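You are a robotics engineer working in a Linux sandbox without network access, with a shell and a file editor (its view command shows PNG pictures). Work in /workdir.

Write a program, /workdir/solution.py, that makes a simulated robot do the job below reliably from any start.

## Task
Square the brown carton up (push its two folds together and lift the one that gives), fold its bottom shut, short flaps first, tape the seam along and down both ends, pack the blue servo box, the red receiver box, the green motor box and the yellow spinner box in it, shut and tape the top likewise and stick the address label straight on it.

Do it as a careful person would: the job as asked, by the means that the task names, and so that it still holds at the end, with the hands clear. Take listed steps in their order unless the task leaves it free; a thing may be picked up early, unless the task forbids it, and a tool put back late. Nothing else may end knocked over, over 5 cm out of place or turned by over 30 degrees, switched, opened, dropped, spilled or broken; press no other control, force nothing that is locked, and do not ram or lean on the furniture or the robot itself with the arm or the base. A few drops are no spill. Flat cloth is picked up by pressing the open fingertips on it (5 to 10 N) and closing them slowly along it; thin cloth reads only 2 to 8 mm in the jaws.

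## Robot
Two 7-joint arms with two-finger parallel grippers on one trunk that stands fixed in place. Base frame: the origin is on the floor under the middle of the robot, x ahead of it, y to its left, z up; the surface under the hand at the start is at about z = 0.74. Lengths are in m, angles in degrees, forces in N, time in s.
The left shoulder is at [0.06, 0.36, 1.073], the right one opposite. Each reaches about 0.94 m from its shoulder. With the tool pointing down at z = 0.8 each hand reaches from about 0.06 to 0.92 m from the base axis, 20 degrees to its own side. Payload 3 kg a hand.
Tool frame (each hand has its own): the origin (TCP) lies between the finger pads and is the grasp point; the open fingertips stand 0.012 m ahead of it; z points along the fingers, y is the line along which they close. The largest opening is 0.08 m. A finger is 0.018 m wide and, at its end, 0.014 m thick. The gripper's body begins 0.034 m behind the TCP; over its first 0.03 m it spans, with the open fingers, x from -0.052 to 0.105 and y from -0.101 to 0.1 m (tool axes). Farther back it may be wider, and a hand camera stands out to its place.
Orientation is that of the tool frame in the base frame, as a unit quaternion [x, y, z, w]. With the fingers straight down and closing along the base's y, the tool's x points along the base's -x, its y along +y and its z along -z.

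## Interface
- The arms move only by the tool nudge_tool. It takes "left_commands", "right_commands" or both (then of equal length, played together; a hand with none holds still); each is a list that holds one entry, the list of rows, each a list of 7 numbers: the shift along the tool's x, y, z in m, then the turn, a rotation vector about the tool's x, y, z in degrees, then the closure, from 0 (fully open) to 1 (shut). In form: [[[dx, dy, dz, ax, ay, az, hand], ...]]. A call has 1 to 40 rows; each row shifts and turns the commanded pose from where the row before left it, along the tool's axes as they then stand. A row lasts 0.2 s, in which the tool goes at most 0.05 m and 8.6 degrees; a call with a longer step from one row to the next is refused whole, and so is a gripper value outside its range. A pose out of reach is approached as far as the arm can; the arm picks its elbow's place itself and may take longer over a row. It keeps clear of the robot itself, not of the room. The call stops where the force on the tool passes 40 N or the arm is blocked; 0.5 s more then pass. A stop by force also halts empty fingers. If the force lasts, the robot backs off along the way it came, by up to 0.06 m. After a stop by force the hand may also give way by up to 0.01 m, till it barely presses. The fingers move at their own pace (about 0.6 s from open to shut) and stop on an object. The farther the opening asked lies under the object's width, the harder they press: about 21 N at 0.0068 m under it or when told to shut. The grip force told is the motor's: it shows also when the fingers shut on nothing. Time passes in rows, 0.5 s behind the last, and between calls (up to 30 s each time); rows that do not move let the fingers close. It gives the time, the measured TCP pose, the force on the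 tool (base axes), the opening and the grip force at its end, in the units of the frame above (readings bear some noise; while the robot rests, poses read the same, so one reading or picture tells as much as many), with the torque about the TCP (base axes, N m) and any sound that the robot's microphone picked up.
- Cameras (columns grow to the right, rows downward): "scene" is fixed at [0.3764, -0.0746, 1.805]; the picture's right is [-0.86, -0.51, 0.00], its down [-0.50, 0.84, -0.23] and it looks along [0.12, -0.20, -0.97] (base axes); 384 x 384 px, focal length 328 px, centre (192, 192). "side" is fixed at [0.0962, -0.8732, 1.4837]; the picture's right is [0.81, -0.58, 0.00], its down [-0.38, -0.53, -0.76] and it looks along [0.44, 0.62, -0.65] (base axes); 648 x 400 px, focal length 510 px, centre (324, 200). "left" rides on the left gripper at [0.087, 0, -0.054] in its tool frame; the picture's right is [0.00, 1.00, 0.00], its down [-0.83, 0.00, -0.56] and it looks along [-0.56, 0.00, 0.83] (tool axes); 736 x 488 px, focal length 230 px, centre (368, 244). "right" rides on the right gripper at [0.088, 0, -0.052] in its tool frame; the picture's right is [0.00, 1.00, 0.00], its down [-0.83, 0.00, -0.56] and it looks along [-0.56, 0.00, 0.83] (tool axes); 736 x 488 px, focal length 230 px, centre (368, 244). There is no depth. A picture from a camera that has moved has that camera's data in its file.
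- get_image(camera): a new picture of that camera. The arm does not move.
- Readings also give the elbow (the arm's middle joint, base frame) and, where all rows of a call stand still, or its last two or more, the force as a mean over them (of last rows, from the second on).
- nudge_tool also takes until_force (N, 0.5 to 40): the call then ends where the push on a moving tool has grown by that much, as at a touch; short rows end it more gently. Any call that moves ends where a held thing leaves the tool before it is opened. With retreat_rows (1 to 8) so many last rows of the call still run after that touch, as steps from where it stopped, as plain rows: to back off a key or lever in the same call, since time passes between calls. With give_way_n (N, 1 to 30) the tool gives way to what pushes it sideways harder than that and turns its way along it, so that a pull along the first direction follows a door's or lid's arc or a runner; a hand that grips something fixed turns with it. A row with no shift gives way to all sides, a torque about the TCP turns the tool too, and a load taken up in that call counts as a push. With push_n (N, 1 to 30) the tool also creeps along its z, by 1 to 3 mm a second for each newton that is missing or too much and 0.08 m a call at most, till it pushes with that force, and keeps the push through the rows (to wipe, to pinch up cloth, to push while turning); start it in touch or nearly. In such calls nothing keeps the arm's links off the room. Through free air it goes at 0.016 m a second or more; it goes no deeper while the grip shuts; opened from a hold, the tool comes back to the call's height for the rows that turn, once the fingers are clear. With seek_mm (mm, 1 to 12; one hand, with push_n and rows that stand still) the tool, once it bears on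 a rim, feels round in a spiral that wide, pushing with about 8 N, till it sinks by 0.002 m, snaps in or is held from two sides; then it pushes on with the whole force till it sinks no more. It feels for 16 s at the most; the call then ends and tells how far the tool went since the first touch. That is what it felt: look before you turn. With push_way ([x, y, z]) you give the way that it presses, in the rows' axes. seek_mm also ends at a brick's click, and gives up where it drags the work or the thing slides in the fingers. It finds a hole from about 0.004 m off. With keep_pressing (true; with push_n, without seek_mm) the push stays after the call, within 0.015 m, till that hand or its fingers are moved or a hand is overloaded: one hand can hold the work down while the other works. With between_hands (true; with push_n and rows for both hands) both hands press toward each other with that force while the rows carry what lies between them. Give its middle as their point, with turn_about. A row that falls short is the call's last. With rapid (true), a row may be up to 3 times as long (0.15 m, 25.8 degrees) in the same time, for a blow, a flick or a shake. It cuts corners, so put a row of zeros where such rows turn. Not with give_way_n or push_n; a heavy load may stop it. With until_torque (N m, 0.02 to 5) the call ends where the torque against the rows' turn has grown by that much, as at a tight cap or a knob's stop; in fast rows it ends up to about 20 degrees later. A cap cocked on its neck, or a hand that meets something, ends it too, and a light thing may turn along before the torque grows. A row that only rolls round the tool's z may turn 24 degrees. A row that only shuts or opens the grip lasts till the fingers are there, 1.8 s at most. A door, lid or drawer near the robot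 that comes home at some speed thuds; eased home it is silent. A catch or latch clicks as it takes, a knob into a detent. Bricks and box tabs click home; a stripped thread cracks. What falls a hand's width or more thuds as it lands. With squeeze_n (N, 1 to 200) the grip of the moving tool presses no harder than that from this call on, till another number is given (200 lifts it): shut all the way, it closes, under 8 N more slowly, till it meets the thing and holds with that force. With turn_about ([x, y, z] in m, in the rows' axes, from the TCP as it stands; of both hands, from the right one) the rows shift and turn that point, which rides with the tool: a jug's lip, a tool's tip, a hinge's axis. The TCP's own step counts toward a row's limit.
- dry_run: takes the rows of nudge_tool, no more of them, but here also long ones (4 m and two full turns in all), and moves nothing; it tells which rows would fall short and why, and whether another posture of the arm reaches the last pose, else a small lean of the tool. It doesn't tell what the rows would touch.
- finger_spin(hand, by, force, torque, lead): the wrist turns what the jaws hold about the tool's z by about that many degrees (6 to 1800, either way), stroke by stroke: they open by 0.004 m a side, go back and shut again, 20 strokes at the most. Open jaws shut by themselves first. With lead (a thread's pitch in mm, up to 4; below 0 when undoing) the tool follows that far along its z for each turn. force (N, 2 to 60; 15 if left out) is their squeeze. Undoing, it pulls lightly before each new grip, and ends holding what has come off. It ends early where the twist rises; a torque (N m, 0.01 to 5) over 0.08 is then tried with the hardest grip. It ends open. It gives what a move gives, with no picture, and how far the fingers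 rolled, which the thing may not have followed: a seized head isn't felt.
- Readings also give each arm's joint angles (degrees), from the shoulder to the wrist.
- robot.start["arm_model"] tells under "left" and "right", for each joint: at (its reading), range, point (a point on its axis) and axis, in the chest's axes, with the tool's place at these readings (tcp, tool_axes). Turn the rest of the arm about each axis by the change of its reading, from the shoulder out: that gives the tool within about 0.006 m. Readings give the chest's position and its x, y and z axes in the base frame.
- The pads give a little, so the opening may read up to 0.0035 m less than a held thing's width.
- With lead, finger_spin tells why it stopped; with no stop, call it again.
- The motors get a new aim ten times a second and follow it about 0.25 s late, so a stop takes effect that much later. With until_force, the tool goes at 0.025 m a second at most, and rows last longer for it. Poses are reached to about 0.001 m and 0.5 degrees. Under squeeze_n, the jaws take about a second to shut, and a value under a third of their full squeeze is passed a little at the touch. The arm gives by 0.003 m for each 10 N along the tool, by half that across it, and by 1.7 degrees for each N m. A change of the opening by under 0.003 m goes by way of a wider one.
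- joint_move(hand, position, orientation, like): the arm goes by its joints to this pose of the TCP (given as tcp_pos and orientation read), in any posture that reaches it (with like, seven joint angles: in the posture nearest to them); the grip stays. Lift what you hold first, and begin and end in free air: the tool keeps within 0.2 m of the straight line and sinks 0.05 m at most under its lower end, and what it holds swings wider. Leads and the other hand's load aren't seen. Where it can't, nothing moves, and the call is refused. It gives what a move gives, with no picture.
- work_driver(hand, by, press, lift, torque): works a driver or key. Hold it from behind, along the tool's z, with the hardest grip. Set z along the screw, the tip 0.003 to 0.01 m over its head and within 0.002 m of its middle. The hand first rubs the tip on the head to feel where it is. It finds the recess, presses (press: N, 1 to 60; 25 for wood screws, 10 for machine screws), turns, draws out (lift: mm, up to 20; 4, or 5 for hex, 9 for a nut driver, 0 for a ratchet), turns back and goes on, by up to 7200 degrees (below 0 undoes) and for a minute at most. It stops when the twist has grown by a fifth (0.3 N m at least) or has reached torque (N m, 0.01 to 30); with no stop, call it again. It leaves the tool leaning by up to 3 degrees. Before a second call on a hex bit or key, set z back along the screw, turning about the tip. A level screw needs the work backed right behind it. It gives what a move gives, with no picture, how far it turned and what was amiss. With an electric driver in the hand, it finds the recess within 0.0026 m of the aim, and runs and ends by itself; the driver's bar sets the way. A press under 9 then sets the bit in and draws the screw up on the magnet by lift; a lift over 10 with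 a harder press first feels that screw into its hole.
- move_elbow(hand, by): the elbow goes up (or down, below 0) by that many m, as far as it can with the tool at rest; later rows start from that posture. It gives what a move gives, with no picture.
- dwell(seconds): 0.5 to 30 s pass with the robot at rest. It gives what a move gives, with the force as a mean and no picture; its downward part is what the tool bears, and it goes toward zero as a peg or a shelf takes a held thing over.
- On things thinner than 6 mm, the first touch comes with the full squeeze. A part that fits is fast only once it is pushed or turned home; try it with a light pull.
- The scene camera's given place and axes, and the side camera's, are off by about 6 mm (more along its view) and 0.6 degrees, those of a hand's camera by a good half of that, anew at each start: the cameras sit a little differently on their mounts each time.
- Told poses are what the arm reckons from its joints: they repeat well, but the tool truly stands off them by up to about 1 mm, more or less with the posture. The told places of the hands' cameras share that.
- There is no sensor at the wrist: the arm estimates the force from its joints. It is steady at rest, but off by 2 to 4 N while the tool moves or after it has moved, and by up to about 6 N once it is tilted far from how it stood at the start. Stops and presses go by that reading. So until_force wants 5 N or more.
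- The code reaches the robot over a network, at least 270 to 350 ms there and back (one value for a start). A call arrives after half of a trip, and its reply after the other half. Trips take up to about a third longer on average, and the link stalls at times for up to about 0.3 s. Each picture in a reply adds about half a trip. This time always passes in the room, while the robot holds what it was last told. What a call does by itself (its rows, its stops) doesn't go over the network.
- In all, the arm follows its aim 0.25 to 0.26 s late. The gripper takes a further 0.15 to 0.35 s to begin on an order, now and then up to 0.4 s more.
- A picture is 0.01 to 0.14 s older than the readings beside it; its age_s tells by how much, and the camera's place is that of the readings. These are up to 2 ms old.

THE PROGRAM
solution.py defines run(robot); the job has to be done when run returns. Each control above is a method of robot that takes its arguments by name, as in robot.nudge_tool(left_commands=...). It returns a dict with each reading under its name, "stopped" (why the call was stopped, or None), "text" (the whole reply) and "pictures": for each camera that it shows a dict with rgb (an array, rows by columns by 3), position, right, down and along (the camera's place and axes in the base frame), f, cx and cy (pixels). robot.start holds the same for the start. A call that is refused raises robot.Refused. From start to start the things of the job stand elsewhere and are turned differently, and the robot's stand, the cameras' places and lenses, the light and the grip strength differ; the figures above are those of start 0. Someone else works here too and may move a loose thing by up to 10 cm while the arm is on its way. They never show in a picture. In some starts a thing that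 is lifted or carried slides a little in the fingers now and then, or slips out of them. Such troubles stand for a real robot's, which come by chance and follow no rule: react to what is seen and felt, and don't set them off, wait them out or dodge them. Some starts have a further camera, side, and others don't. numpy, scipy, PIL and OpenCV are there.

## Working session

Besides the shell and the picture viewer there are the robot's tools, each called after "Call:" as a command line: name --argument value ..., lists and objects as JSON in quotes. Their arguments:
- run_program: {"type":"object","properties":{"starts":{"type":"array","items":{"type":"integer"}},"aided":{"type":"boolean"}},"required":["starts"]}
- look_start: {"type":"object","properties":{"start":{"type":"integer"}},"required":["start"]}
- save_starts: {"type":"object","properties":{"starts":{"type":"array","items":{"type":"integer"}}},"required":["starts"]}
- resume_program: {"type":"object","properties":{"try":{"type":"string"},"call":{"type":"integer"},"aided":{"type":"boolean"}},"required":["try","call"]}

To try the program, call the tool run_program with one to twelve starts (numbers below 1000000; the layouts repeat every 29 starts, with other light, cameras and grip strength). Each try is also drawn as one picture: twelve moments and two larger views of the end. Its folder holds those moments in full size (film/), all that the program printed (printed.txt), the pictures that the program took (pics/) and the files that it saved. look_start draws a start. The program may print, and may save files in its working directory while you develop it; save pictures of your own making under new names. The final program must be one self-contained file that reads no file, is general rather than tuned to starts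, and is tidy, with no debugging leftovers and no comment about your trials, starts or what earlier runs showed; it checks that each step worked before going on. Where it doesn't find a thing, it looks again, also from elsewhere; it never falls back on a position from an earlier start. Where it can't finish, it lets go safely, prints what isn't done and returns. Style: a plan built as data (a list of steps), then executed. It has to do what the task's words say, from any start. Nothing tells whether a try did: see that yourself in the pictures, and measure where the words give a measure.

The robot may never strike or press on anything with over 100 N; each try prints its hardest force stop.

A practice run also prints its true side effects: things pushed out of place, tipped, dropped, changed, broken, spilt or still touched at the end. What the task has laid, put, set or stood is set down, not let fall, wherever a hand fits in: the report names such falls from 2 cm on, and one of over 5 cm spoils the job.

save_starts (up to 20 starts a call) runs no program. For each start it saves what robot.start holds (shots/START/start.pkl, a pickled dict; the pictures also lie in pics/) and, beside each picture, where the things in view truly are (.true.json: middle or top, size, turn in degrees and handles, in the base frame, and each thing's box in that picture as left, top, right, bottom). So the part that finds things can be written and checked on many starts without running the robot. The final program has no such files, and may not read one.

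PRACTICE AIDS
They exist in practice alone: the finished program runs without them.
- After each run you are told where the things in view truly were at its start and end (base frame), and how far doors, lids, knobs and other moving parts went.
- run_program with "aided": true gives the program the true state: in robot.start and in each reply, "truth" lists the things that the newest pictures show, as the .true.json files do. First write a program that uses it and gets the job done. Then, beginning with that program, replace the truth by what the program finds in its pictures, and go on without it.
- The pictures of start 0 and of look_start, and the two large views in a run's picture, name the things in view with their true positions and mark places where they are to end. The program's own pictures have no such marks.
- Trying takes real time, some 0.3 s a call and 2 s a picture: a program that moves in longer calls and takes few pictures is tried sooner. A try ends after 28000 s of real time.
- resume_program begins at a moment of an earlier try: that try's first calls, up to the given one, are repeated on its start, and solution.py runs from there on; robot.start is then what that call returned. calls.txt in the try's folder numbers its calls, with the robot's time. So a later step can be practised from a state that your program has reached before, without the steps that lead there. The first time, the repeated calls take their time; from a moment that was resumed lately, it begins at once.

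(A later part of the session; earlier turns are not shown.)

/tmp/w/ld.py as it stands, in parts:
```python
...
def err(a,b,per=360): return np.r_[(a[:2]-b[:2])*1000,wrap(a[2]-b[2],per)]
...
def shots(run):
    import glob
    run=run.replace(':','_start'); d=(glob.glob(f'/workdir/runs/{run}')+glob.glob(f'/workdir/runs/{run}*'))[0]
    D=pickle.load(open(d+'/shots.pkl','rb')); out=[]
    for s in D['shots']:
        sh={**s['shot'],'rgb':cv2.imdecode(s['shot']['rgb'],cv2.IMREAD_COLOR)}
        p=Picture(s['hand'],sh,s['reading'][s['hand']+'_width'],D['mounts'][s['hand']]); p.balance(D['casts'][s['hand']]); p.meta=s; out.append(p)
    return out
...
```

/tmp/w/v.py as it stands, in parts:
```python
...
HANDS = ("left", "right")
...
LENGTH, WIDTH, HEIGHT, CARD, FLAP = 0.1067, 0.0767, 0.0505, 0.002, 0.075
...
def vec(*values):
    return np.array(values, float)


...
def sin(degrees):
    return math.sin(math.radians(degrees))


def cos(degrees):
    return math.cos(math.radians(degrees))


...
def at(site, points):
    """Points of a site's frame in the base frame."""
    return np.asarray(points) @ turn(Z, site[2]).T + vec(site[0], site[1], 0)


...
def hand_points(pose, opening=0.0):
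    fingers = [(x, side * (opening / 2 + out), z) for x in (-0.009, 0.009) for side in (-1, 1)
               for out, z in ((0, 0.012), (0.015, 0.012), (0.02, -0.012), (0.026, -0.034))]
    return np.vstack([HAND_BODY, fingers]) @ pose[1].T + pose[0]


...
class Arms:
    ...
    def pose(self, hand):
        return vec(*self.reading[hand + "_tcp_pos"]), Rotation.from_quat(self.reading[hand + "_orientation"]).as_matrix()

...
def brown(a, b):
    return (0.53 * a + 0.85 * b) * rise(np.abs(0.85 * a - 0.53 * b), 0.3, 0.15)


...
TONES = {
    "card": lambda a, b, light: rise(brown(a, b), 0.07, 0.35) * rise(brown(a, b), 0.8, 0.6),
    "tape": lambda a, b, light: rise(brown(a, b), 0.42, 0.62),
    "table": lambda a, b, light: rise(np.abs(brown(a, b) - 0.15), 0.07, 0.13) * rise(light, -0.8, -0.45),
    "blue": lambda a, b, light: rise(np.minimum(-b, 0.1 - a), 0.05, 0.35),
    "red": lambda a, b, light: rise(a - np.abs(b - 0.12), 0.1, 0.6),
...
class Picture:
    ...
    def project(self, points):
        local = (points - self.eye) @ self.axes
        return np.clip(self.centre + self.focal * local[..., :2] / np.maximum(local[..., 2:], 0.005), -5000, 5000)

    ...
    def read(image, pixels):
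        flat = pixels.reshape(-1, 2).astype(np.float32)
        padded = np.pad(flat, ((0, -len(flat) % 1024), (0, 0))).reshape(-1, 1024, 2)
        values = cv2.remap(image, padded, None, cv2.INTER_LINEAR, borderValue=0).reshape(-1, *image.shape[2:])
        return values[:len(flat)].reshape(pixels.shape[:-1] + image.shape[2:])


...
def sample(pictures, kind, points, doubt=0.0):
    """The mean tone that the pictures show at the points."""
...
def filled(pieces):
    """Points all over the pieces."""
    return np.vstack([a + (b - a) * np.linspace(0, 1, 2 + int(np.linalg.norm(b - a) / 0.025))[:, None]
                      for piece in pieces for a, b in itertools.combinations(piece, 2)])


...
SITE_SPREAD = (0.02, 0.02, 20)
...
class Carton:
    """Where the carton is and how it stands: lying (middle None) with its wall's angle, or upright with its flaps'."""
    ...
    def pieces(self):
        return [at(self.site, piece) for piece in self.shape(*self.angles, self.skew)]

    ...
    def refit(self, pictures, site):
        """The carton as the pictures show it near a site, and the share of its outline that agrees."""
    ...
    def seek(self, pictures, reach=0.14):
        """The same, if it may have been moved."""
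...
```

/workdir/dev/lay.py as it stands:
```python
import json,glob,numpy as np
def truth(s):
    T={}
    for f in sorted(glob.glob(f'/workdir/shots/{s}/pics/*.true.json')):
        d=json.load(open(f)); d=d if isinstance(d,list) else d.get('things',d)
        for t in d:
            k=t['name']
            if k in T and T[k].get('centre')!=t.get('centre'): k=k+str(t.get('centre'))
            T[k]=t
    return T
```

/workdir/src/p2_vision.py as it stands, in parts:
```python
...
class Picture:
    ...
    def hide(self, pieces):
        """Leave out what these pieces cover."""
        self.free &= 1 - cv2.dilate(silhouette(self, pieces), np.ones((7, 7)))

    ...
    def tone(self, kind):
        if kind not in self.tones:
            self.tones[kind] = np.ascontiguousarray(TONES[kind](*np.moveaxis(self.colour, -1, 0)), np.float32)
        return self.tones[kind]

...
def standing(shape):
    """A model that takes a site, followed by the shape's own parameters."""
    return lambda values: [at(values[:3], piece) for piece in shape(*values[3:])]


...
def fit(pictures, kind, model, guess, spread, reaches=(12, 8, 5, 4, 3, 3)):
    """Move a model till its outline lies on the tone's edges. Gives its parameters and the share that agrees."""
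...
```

View /tmp/w/o.png

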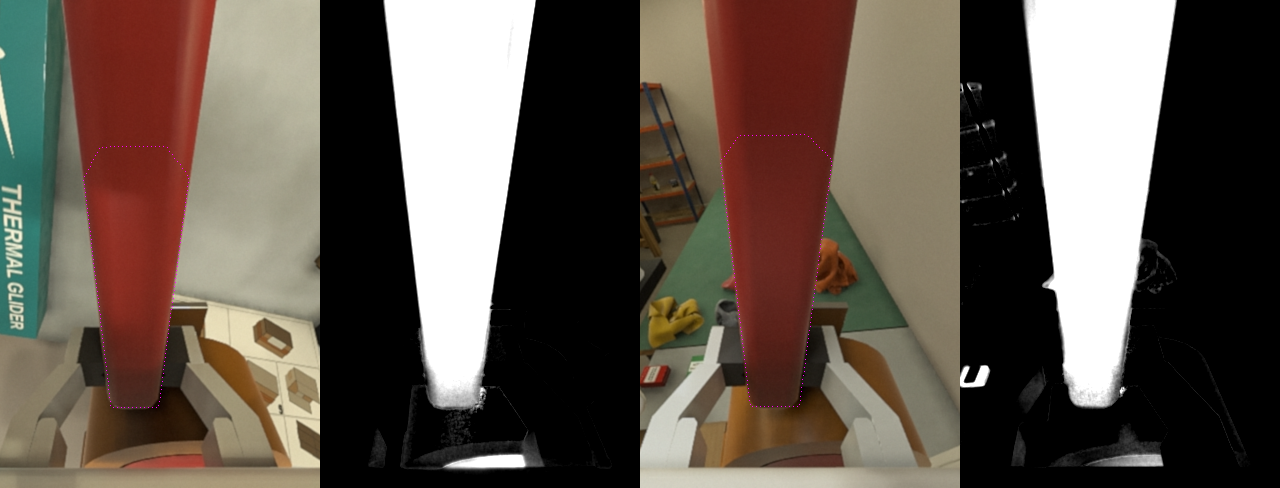

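```bash
cd /tmp/w; cat > a.py <<'EOF'
from ld import *
import v as V
V.TONES['brown']=lambda a,b,l: brown(a,b)
def path(top):
    e=LENGTH+CARD
    return np.array([(-e,0,top-d) for d in np.arange(0.07,0,-0.002)]+[(x,0,top) for x in np.arange(-e,e,0.002)]+[(e,0,top-d) for d in np.arange(0,0.07,0.002)])
rows=[]
for run,ns in (('056:8',(153,154,156,157,159,160)),('054',None)):
    P=shots(run)
    if ns is None: ns=[p.meta['n'] for p in P if 'see_' in p.meta['who']][:2]
    t=next(Carton(**p.meta['true']) for p in P if p.meta['n']>=ns[0] and p.meta.get('true'))
    G=at(t.site,path(t.middle+HEIGHT+CARD)[None]+np.arange(-0.07,0.071,0.002)[:,None,None]*Y)
    for p in P:
        if p.meta['n'] in ns:
            a=p.read(p.rgb,p.project(G)); b=np.repeat(np.clip(sample([p],'brown',G)*255,0,255)[...,None],3,2); c=np.repeat(np.clip(sample([p],'tape',G)*255,0,255)[...,None],3,2)
            rows.append(np.hstack([a,b,c])); s=sample([p],'brown',G); print(p.meta['n'],np.round(s[35,5::14],2),np.round(np.median(s[np.r_[3:12,59:68]],axis=0)[5::14],2))
cv2.imwrite('o.png',cv2.resize(np.vstack(rows).astype(np.uint8),None,fx=1.6,fy=1.3)[...,::-1])
EOF
python3 a.py
```

```text
153 [0.57 0.97 0.94 0.92 0.89 0.88 0.84 0.82 0.78 0.7  0.57 0.77 0.86] [0.52 0.53 0.43 0.4  0.4  0.38 0.37 0.37 0.38 0.36 0.2  0.37 0.39]
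154 [0.87 0.75 0.59 0.6  0.65 0.77 0.85 0.9  0.93 0.94 1.   0.9  0.62] [0.38 0.39 0.28 0.39 0.39 0.38 0.37 0.38 0.38 0.38 0.42 0.51 0.52]
156 [0.44 0.31 0.69 0.85 0.93 0.92 0.89 0.83 0.78 0.75 0.74 0.76 0.41] [0.22 0.23 0.18 0.38 0.39 0.38 0.4  0.42 0.42 0.42 0.07 0.42 0.61]
157 [0.4  0.59 0.55 0.85 0.98 1.04 1.03 1.03 0.97 0.84 0.66 0.35 0.44] [0.71 0.39 0.36 0.39 0.39 0.39 0.4  0.42 0.43 0.42 0.4  0.25 0.24]
159 [0.39 0.37 0.82 0.92 0.89 0.89 0.96 0.93 0.91 0.9  0.78 0.38 0.41] [0.7  0.55 0.05 0.39 0.41 0.41 0.4  0.41 0.42 0.39 0.36 0.51 0.69]
160 [0.42 0.4  0.84 0.8  0.49 0.63 0.63 0.4  0.5  0.88 0.77 0.35 0.39] [0.53 0.5  0.34 0.4  0.42 0.42 0.41 0.41 0.42 0.39 0.05 0.48 0.74]
283 [0.36 0.34 0.83 0.86 0.86 0.9  0.93 0.93 0.92 0.9  0.56 0.36 0.36] [0.67 0.52 0.16 0.38 0.39 0.38 0.37 0.37 0.37 0.36 0.01 0.48 0.69]
284 [0.39 0.41 0.91 0.85 0.73 0.85 0.85 0.66 0.75 0.99 0.67 0.33 0.36] [0.64 0.52 0.3  0.39 0.39 0.38 0.37 0.37 0.37 0.38 0.09 0.48 0.73]
```

View /tmp/w/o.png

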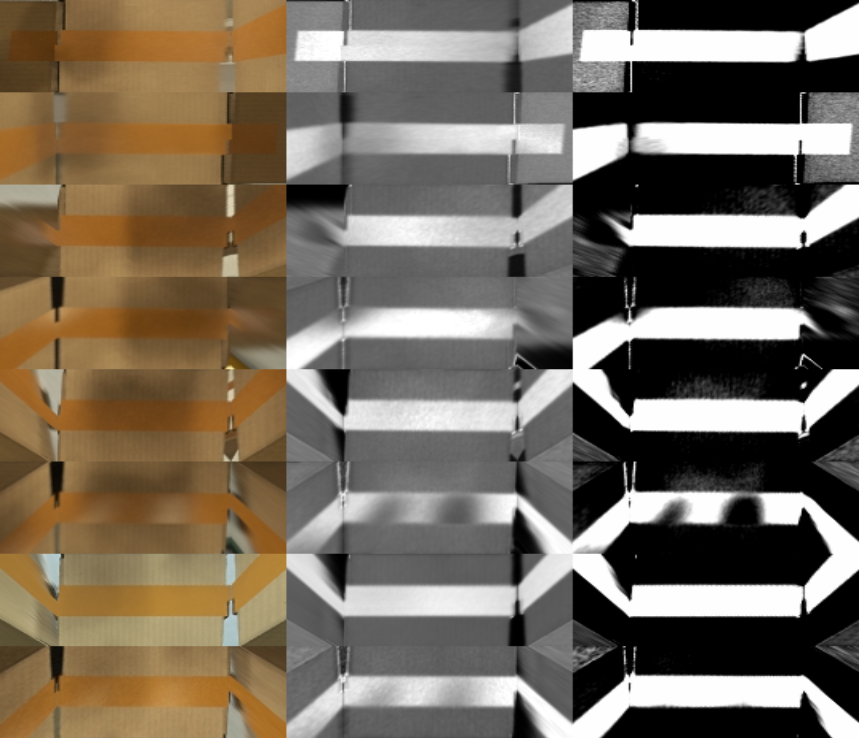

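```bash
cd /tmp/w; cat > a.py <<'EOF'
from ld import *
import itertools as it
def hand_pose(r,h): return vec(*r[h+'_tcp_pos']),Rotation.from_quat(r[h+'_orientation']).as_matrix()
def missing(Q,c,margin=0.008):
    pts=[]
    for piece in c.pieces():
        m=piece.mean(0); 
        f=filled([piece]); d=f-m
        pts.append(m+d*0.85)
    pts=np.vstack(pts); bad=n=0
    for p in Q:
        px=p.project(pts); seen=p.read(p.free,px)>0; t=p.read(p.tone('card'),px)
        bad+=np.sum(seen&(t<0.3)); n+=seen.sum()
    return bad/max(n,1)
for run in ('056:8','053'):
    P=shots(run); c=None; i=0
    while i<len(P):
        p=P[i]
        if p.meta.get('true'): c,_=Carton(**p.meta['belief']).seek(P[i-1:i+1])
        if 'confirm' in p.meta['who'] and c is not None:
            Q=[p]
            if i+1<len(P) and P[i+1].meta['n']==p.meta['n']+1 and 'confirm' in P[i+1].meta['who']: Q.append(P[i+1]); i+=1
            for q in Q:
                o=HANDS[1-HANDS.index(q.hand)]; pts=hand_points(hand_pose(q.meta['reading'],o),q.meta['reading'][o+'_width'])
                pts=pts[(pts-q.eye)@q.axes[:,2]>0.02]
                if len(pts): q.hide([pts])
            r,s=c.refit(Q,c.site)
            out=[]
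            for d in (0.015,0.03):
                out.append(min(missing(Q,Carton(c.site+vec(d*cos(a),d*sin(a),0),c.middle,c.angles,c.skew)) for a in range(0,360,45)))
            print(p.meta['n'],len(Q),np.round(c.angles).astype(int),'refit %4.1f %4.1f %4.1f q%.2f'%(*err(r.site,c.site),s),'miss %.3f'%missing(Q,c),np.round(out,3))
        i+=1
EOF
python3 a.py
```

```text
39 1 [3] refit -5.9  4.9  0.2 q0.90 miss 0.000 [0. 0.]
48 2 [2] refit -0.3 -2.2 -0.0 q0.89 miss 0.000 [0.   0.05]
64 2 [88] refit -0.5 -4.3  0.1 q0.64 miss 0.001 [0.001 0.007]
76 2 [2 0 1 0] refit  1.1  0.5 -0.0 q0.83 miss 0.010 [0.033 0.107]
85 1 [86 85  2  0] refit -1.4  3.6 -0.0 q0.74 miss 0.081 [0.157 0.138]
95 2 [90 89  2 -2] refit -1.5 -2.4  2.0 q0.47 miss 0.000 [0.008 0.041]
104 2 [88 87 52 53] refit -1.7  1.1  1.2 q0.53 miss 0.021 [0.075 0.111]
115 2 [87 85 52 53] refit -2.2  1.1 -1.0 q0.55 miss 0.065 [0.057 0.07 ]
163 2 [85 83 83 86] refit  0.5  3.2  0.4 q0.56 miss 0.029 [0.034 0.07 ]
176 2 [0 3 3 0] refit -1.1 -0.1  0.1 q0.44 miss 0.001 [0.043 0.08 ]
185 1 [  0   2 -69 -69] refit -0.3 -2.4 -0.0 q0.65 miss 0.000 [0.029 0.059]
207 1 [-39 -10 -68 -70] refit  1.1 -3.9 -0.2 q0.63 miss 0.205 [0.252 0.29 ]
214 1 [-39 -10 -68 -70] refit  1.2 -3.9  0.1 q0.81 miss 0.015 [0.064 0.082]
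222 1 [-39 -10 -68 -70] refit  2.4  1.4  0.0 q0.62 miss 0.230 [0.28  0.307]
229 1 [-39 -10 -68 -70] refit  2.9  0.9 -0.1 q0.79 miss 0.031 [0.102 0.113]
237 1 [-39 -10 -68 -70] refit  1.6 -4.3  0.1 q0.66 miss 0.226 [0.281 0.307]
244 1 [-39 -10 -68 -70] refit  1.3 -4.3  0.0 q0.81 miss 0.040 [0.098 0.109]
252 1 [-39 -10 -68 -70] refit  2.0  0.8 -0.2 q0.81 miss 0.161 [0.23  0.209]
259 1 [-39 -10 -68 -70] refit  2.6  0.9 -0.2 q0.83 miss 0.029 [0.107 0.112]
264 1 [-38 -10 -68 -70] refit  2.3 -2.4 -0.1 q0.66 miss 0.024 [0.044 0.094]
281 2 [ 88  88 -68 -70] refit -0.7 -1.6  0.7 q0.52 miss 0.011 [0.023 0.036]
291 2 [89 87 42 39] refit -0.1  1.1  0.2 q0.64 miss 0.035 [0.091 0.148]
302 2 [89 89 42 39] refit -1.7 -0.5  0.3 q0.51 miss 0.027 [0.034 0.051]
42 2 [88] refit -3.1 -0.6  0.0 q0.71 miss 0.008 [0.001 0.007]
54 2 [ 1  2  2 -1] refit -0.5 -0.5  0.1 q0.78 miss 0.020 [0.034 0.1  ]
63 1 [85 85  1  0] refit -0.8  1.2 -0.3 q0.77 miss 0.087 [0.145 0.146]
73 2 [85 85  1 -3] refit -2.2 -0.5  1.2 q0.61 miss 0.000 [0.003 0.044]
89 2 [87 81 55 54] refit -0.8 -1.4  0.1 q0.70 miss 0.018 [0.028 0.103]
119 2 [86 87 89 86] refit -3.2  5.0  0.7 q0.65 miss 0.024 [0.042 0.085]
132 2 [2 0 1 2] refit  0.2 -0.1 -0.4 q0.66 miss 0.002 [0.051 0.086]
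141 1 [  2  -1 -70 -72] refit  1.1  1.6 -0.1 q0.64 miss 0.000 [0.034 0.075]
163 1 [-40  -8 -68 -74] refit  1.9  1.6  0.0 q0.55 miss 0.217 [0.219 0.278]
170 1 [-40  -8 -68 -74] refit  1.7  1.7  0.1 q0.65 miss 0.018 [0.07  0.085]
178 1 [-40  -8 -68 -74] refit  0.2  0.6  0.0 q0.64 miss 0.193 [0.209 0.258]
185 1 [-40  -8 -68 -74] refit -0.9  0.2  0.0 q0.77 miss 0.042 [0.058 0.131]
193 1 [-40  -8 -68 -74] refit  2.1  1.5  0.0 q0.54 miss 0.219 [0.263 0.296]
200 1 [-40  -8 -68 -74] refit  1.8  1.6  0.0 q0.66 miss 0.038 [0.094 0.121]
208 1 [-40  -8 -68 -74] refit -0.1  0.4 -0.0 q0.64 miss 0.137 [0.132 0.197]
215 1 [-40  -8 -68 -74] refit -0.2  0.3  0.1 q0.75 miss 0.038 [0.046 0.094]
220 1 [-40  -9 -70 -72] refit  0.5  1.1 -0.2 q0.64 miss 0.023 [0.057 0.103]
237 2 [ 88  89 -68 -73] refit  0.1  0.9  0.0 q0.63 miss 0.000 [0.002 0.019]
254 2 [26 63 42 41] refit -0.7 -0.1  0.2 q0.85 miss 0.038 [0.074 0.141]
291 1 [87 86 87 86] refit  5.4  2.9  0.3 q0.81 miss 0.020 [0.045 0.081]
```

```bash
cd /tmp/w; python3 - <<'EOF'
s=open('a.py').read()
s=s.replace("""            for d in (0.015,0.03):
                out.append(min(missing(Q,Carton(c.site+vec(d*cos(a),d*sin(a),0),c.middle,c.angles,c.skew)) for a in range(0,360,45)))
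            print(p.meta['n'],len(Q),np.round(c.angles).astype(int),'refit %4.1f %4.1f %4.1f q%.2f'%(*err(r.site,c.site),s),'miss %.3f'%missing(Q,c),np.round(out,3))
""","""            def test(site):
                v,q=fit(Q,'card',standing(c.shape),vec(*site,*c.angles,c.skew),SITE_SPREAD+(4,)*len(c.angles)+(1,),(20,12,8,5,4,3))
                return np.linalg.norm((v[:3]-site)*(1,1,0.002)),q
            for d in (0.02,0.05,0.09):
                res=[test(c.site+vec(d*cos(a),d*sin(a),8)) for a in range(10,370,60)]
                out.append(max([q for m,q in res if m<0.009]+[0]))
            m,q=test(c.site)
            print(p.meta['n'],len(Q),'%.0f q%.2f'%(m*1000,q),np.round(out,2),end=' | ')
""")
open('a.py','w').write(s)
EOF
python3 a.py
```

```text
39 1 8 q0.90 [0.   0.   0.04] | 48 2 2 q0.88 [0. 0. 0.] | 64 2 4 q0.65 [0 0 0] | 76 2 1 q0.84 [0.   0.   0.12] | 85 1 4 q0.67 [0 0 0] | 95 2 2 q0.49 [0.   0.   0.15] | 104 2 3 q0.52 [0 0 0] | 115 2 3 q0.57 [0.   0.18 0.09] | 163 2 4 q0.63 [0.   0.32 0.3 ] | 176 2 6 q0.54 [0.15 0.11 0.  ] | 185 1 3 q0.62 [0.27 0.12 0.15] | 207 1 4 q0.68 [0.13 0.   0.05] | 214 1 4 q0.81 [0 0 0] | 222 1 3 q0.77 [0.   0.   0.05] | 229 1 3 q0.73 [0 0 0] | 237 1 4 q0.65 [0.14 0.   0.06] | 244 1 4 q0.76 [0 0 0] | 252 1 1 q0.75 [0 0 0] | 259 1 2 q0.77 [0.   0.14 0.  ] | 264 1 3 q0.65 [0.31 0.21 0.15] | 281 2 2 q0.53 [0.   0.   0.15] | 291 2 1 q0.64 [0 0 0] | 302 2 4 q0.52 [0.   0.   0.14] | 42 2 3 q0.71 [0 0 0] | 54 2 1 q0.77 [0 0 0] | 63 1 1 q0.77 [0 0 0] | 73 2 3 q0.60 [0.   0.13 0.  ] | 89 2 2 q0.64 [0 0 0] | 119 2 6 q0.71 [0.   0.36 0.27] | 132 2 1 q0.68 [0.19 0.1  0.14] | 141 1 2 q0.69 [0.23 0.2  0.14] | 163 1 2 q0.65 [0.   0.   0.06] | 170 1 2 q0.65 [0 0 0] | 178 1 0 q0.72 [0.   0.07 0.07] | 185 1 1 q0.69 [0.   0.   0.09] | 193 1 2 q0.65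 [0.   0.   0.11] | 200 1 2 q0.66 [0.   0.   0.04] | 208 1 0 q0.72 [0.   0.09 0.  ] | 215 1 1 q0.71 [0.   0.05 0.07] | 220 1 1 q0.63 [0.18 0.17 0.13] | 237 2 3 q0.67 [0.   0.   0.15] | 254 2 2 q0.66 [0.   0.   0.07] | 291 1 5 q0.79 [0 0 0] | 
```

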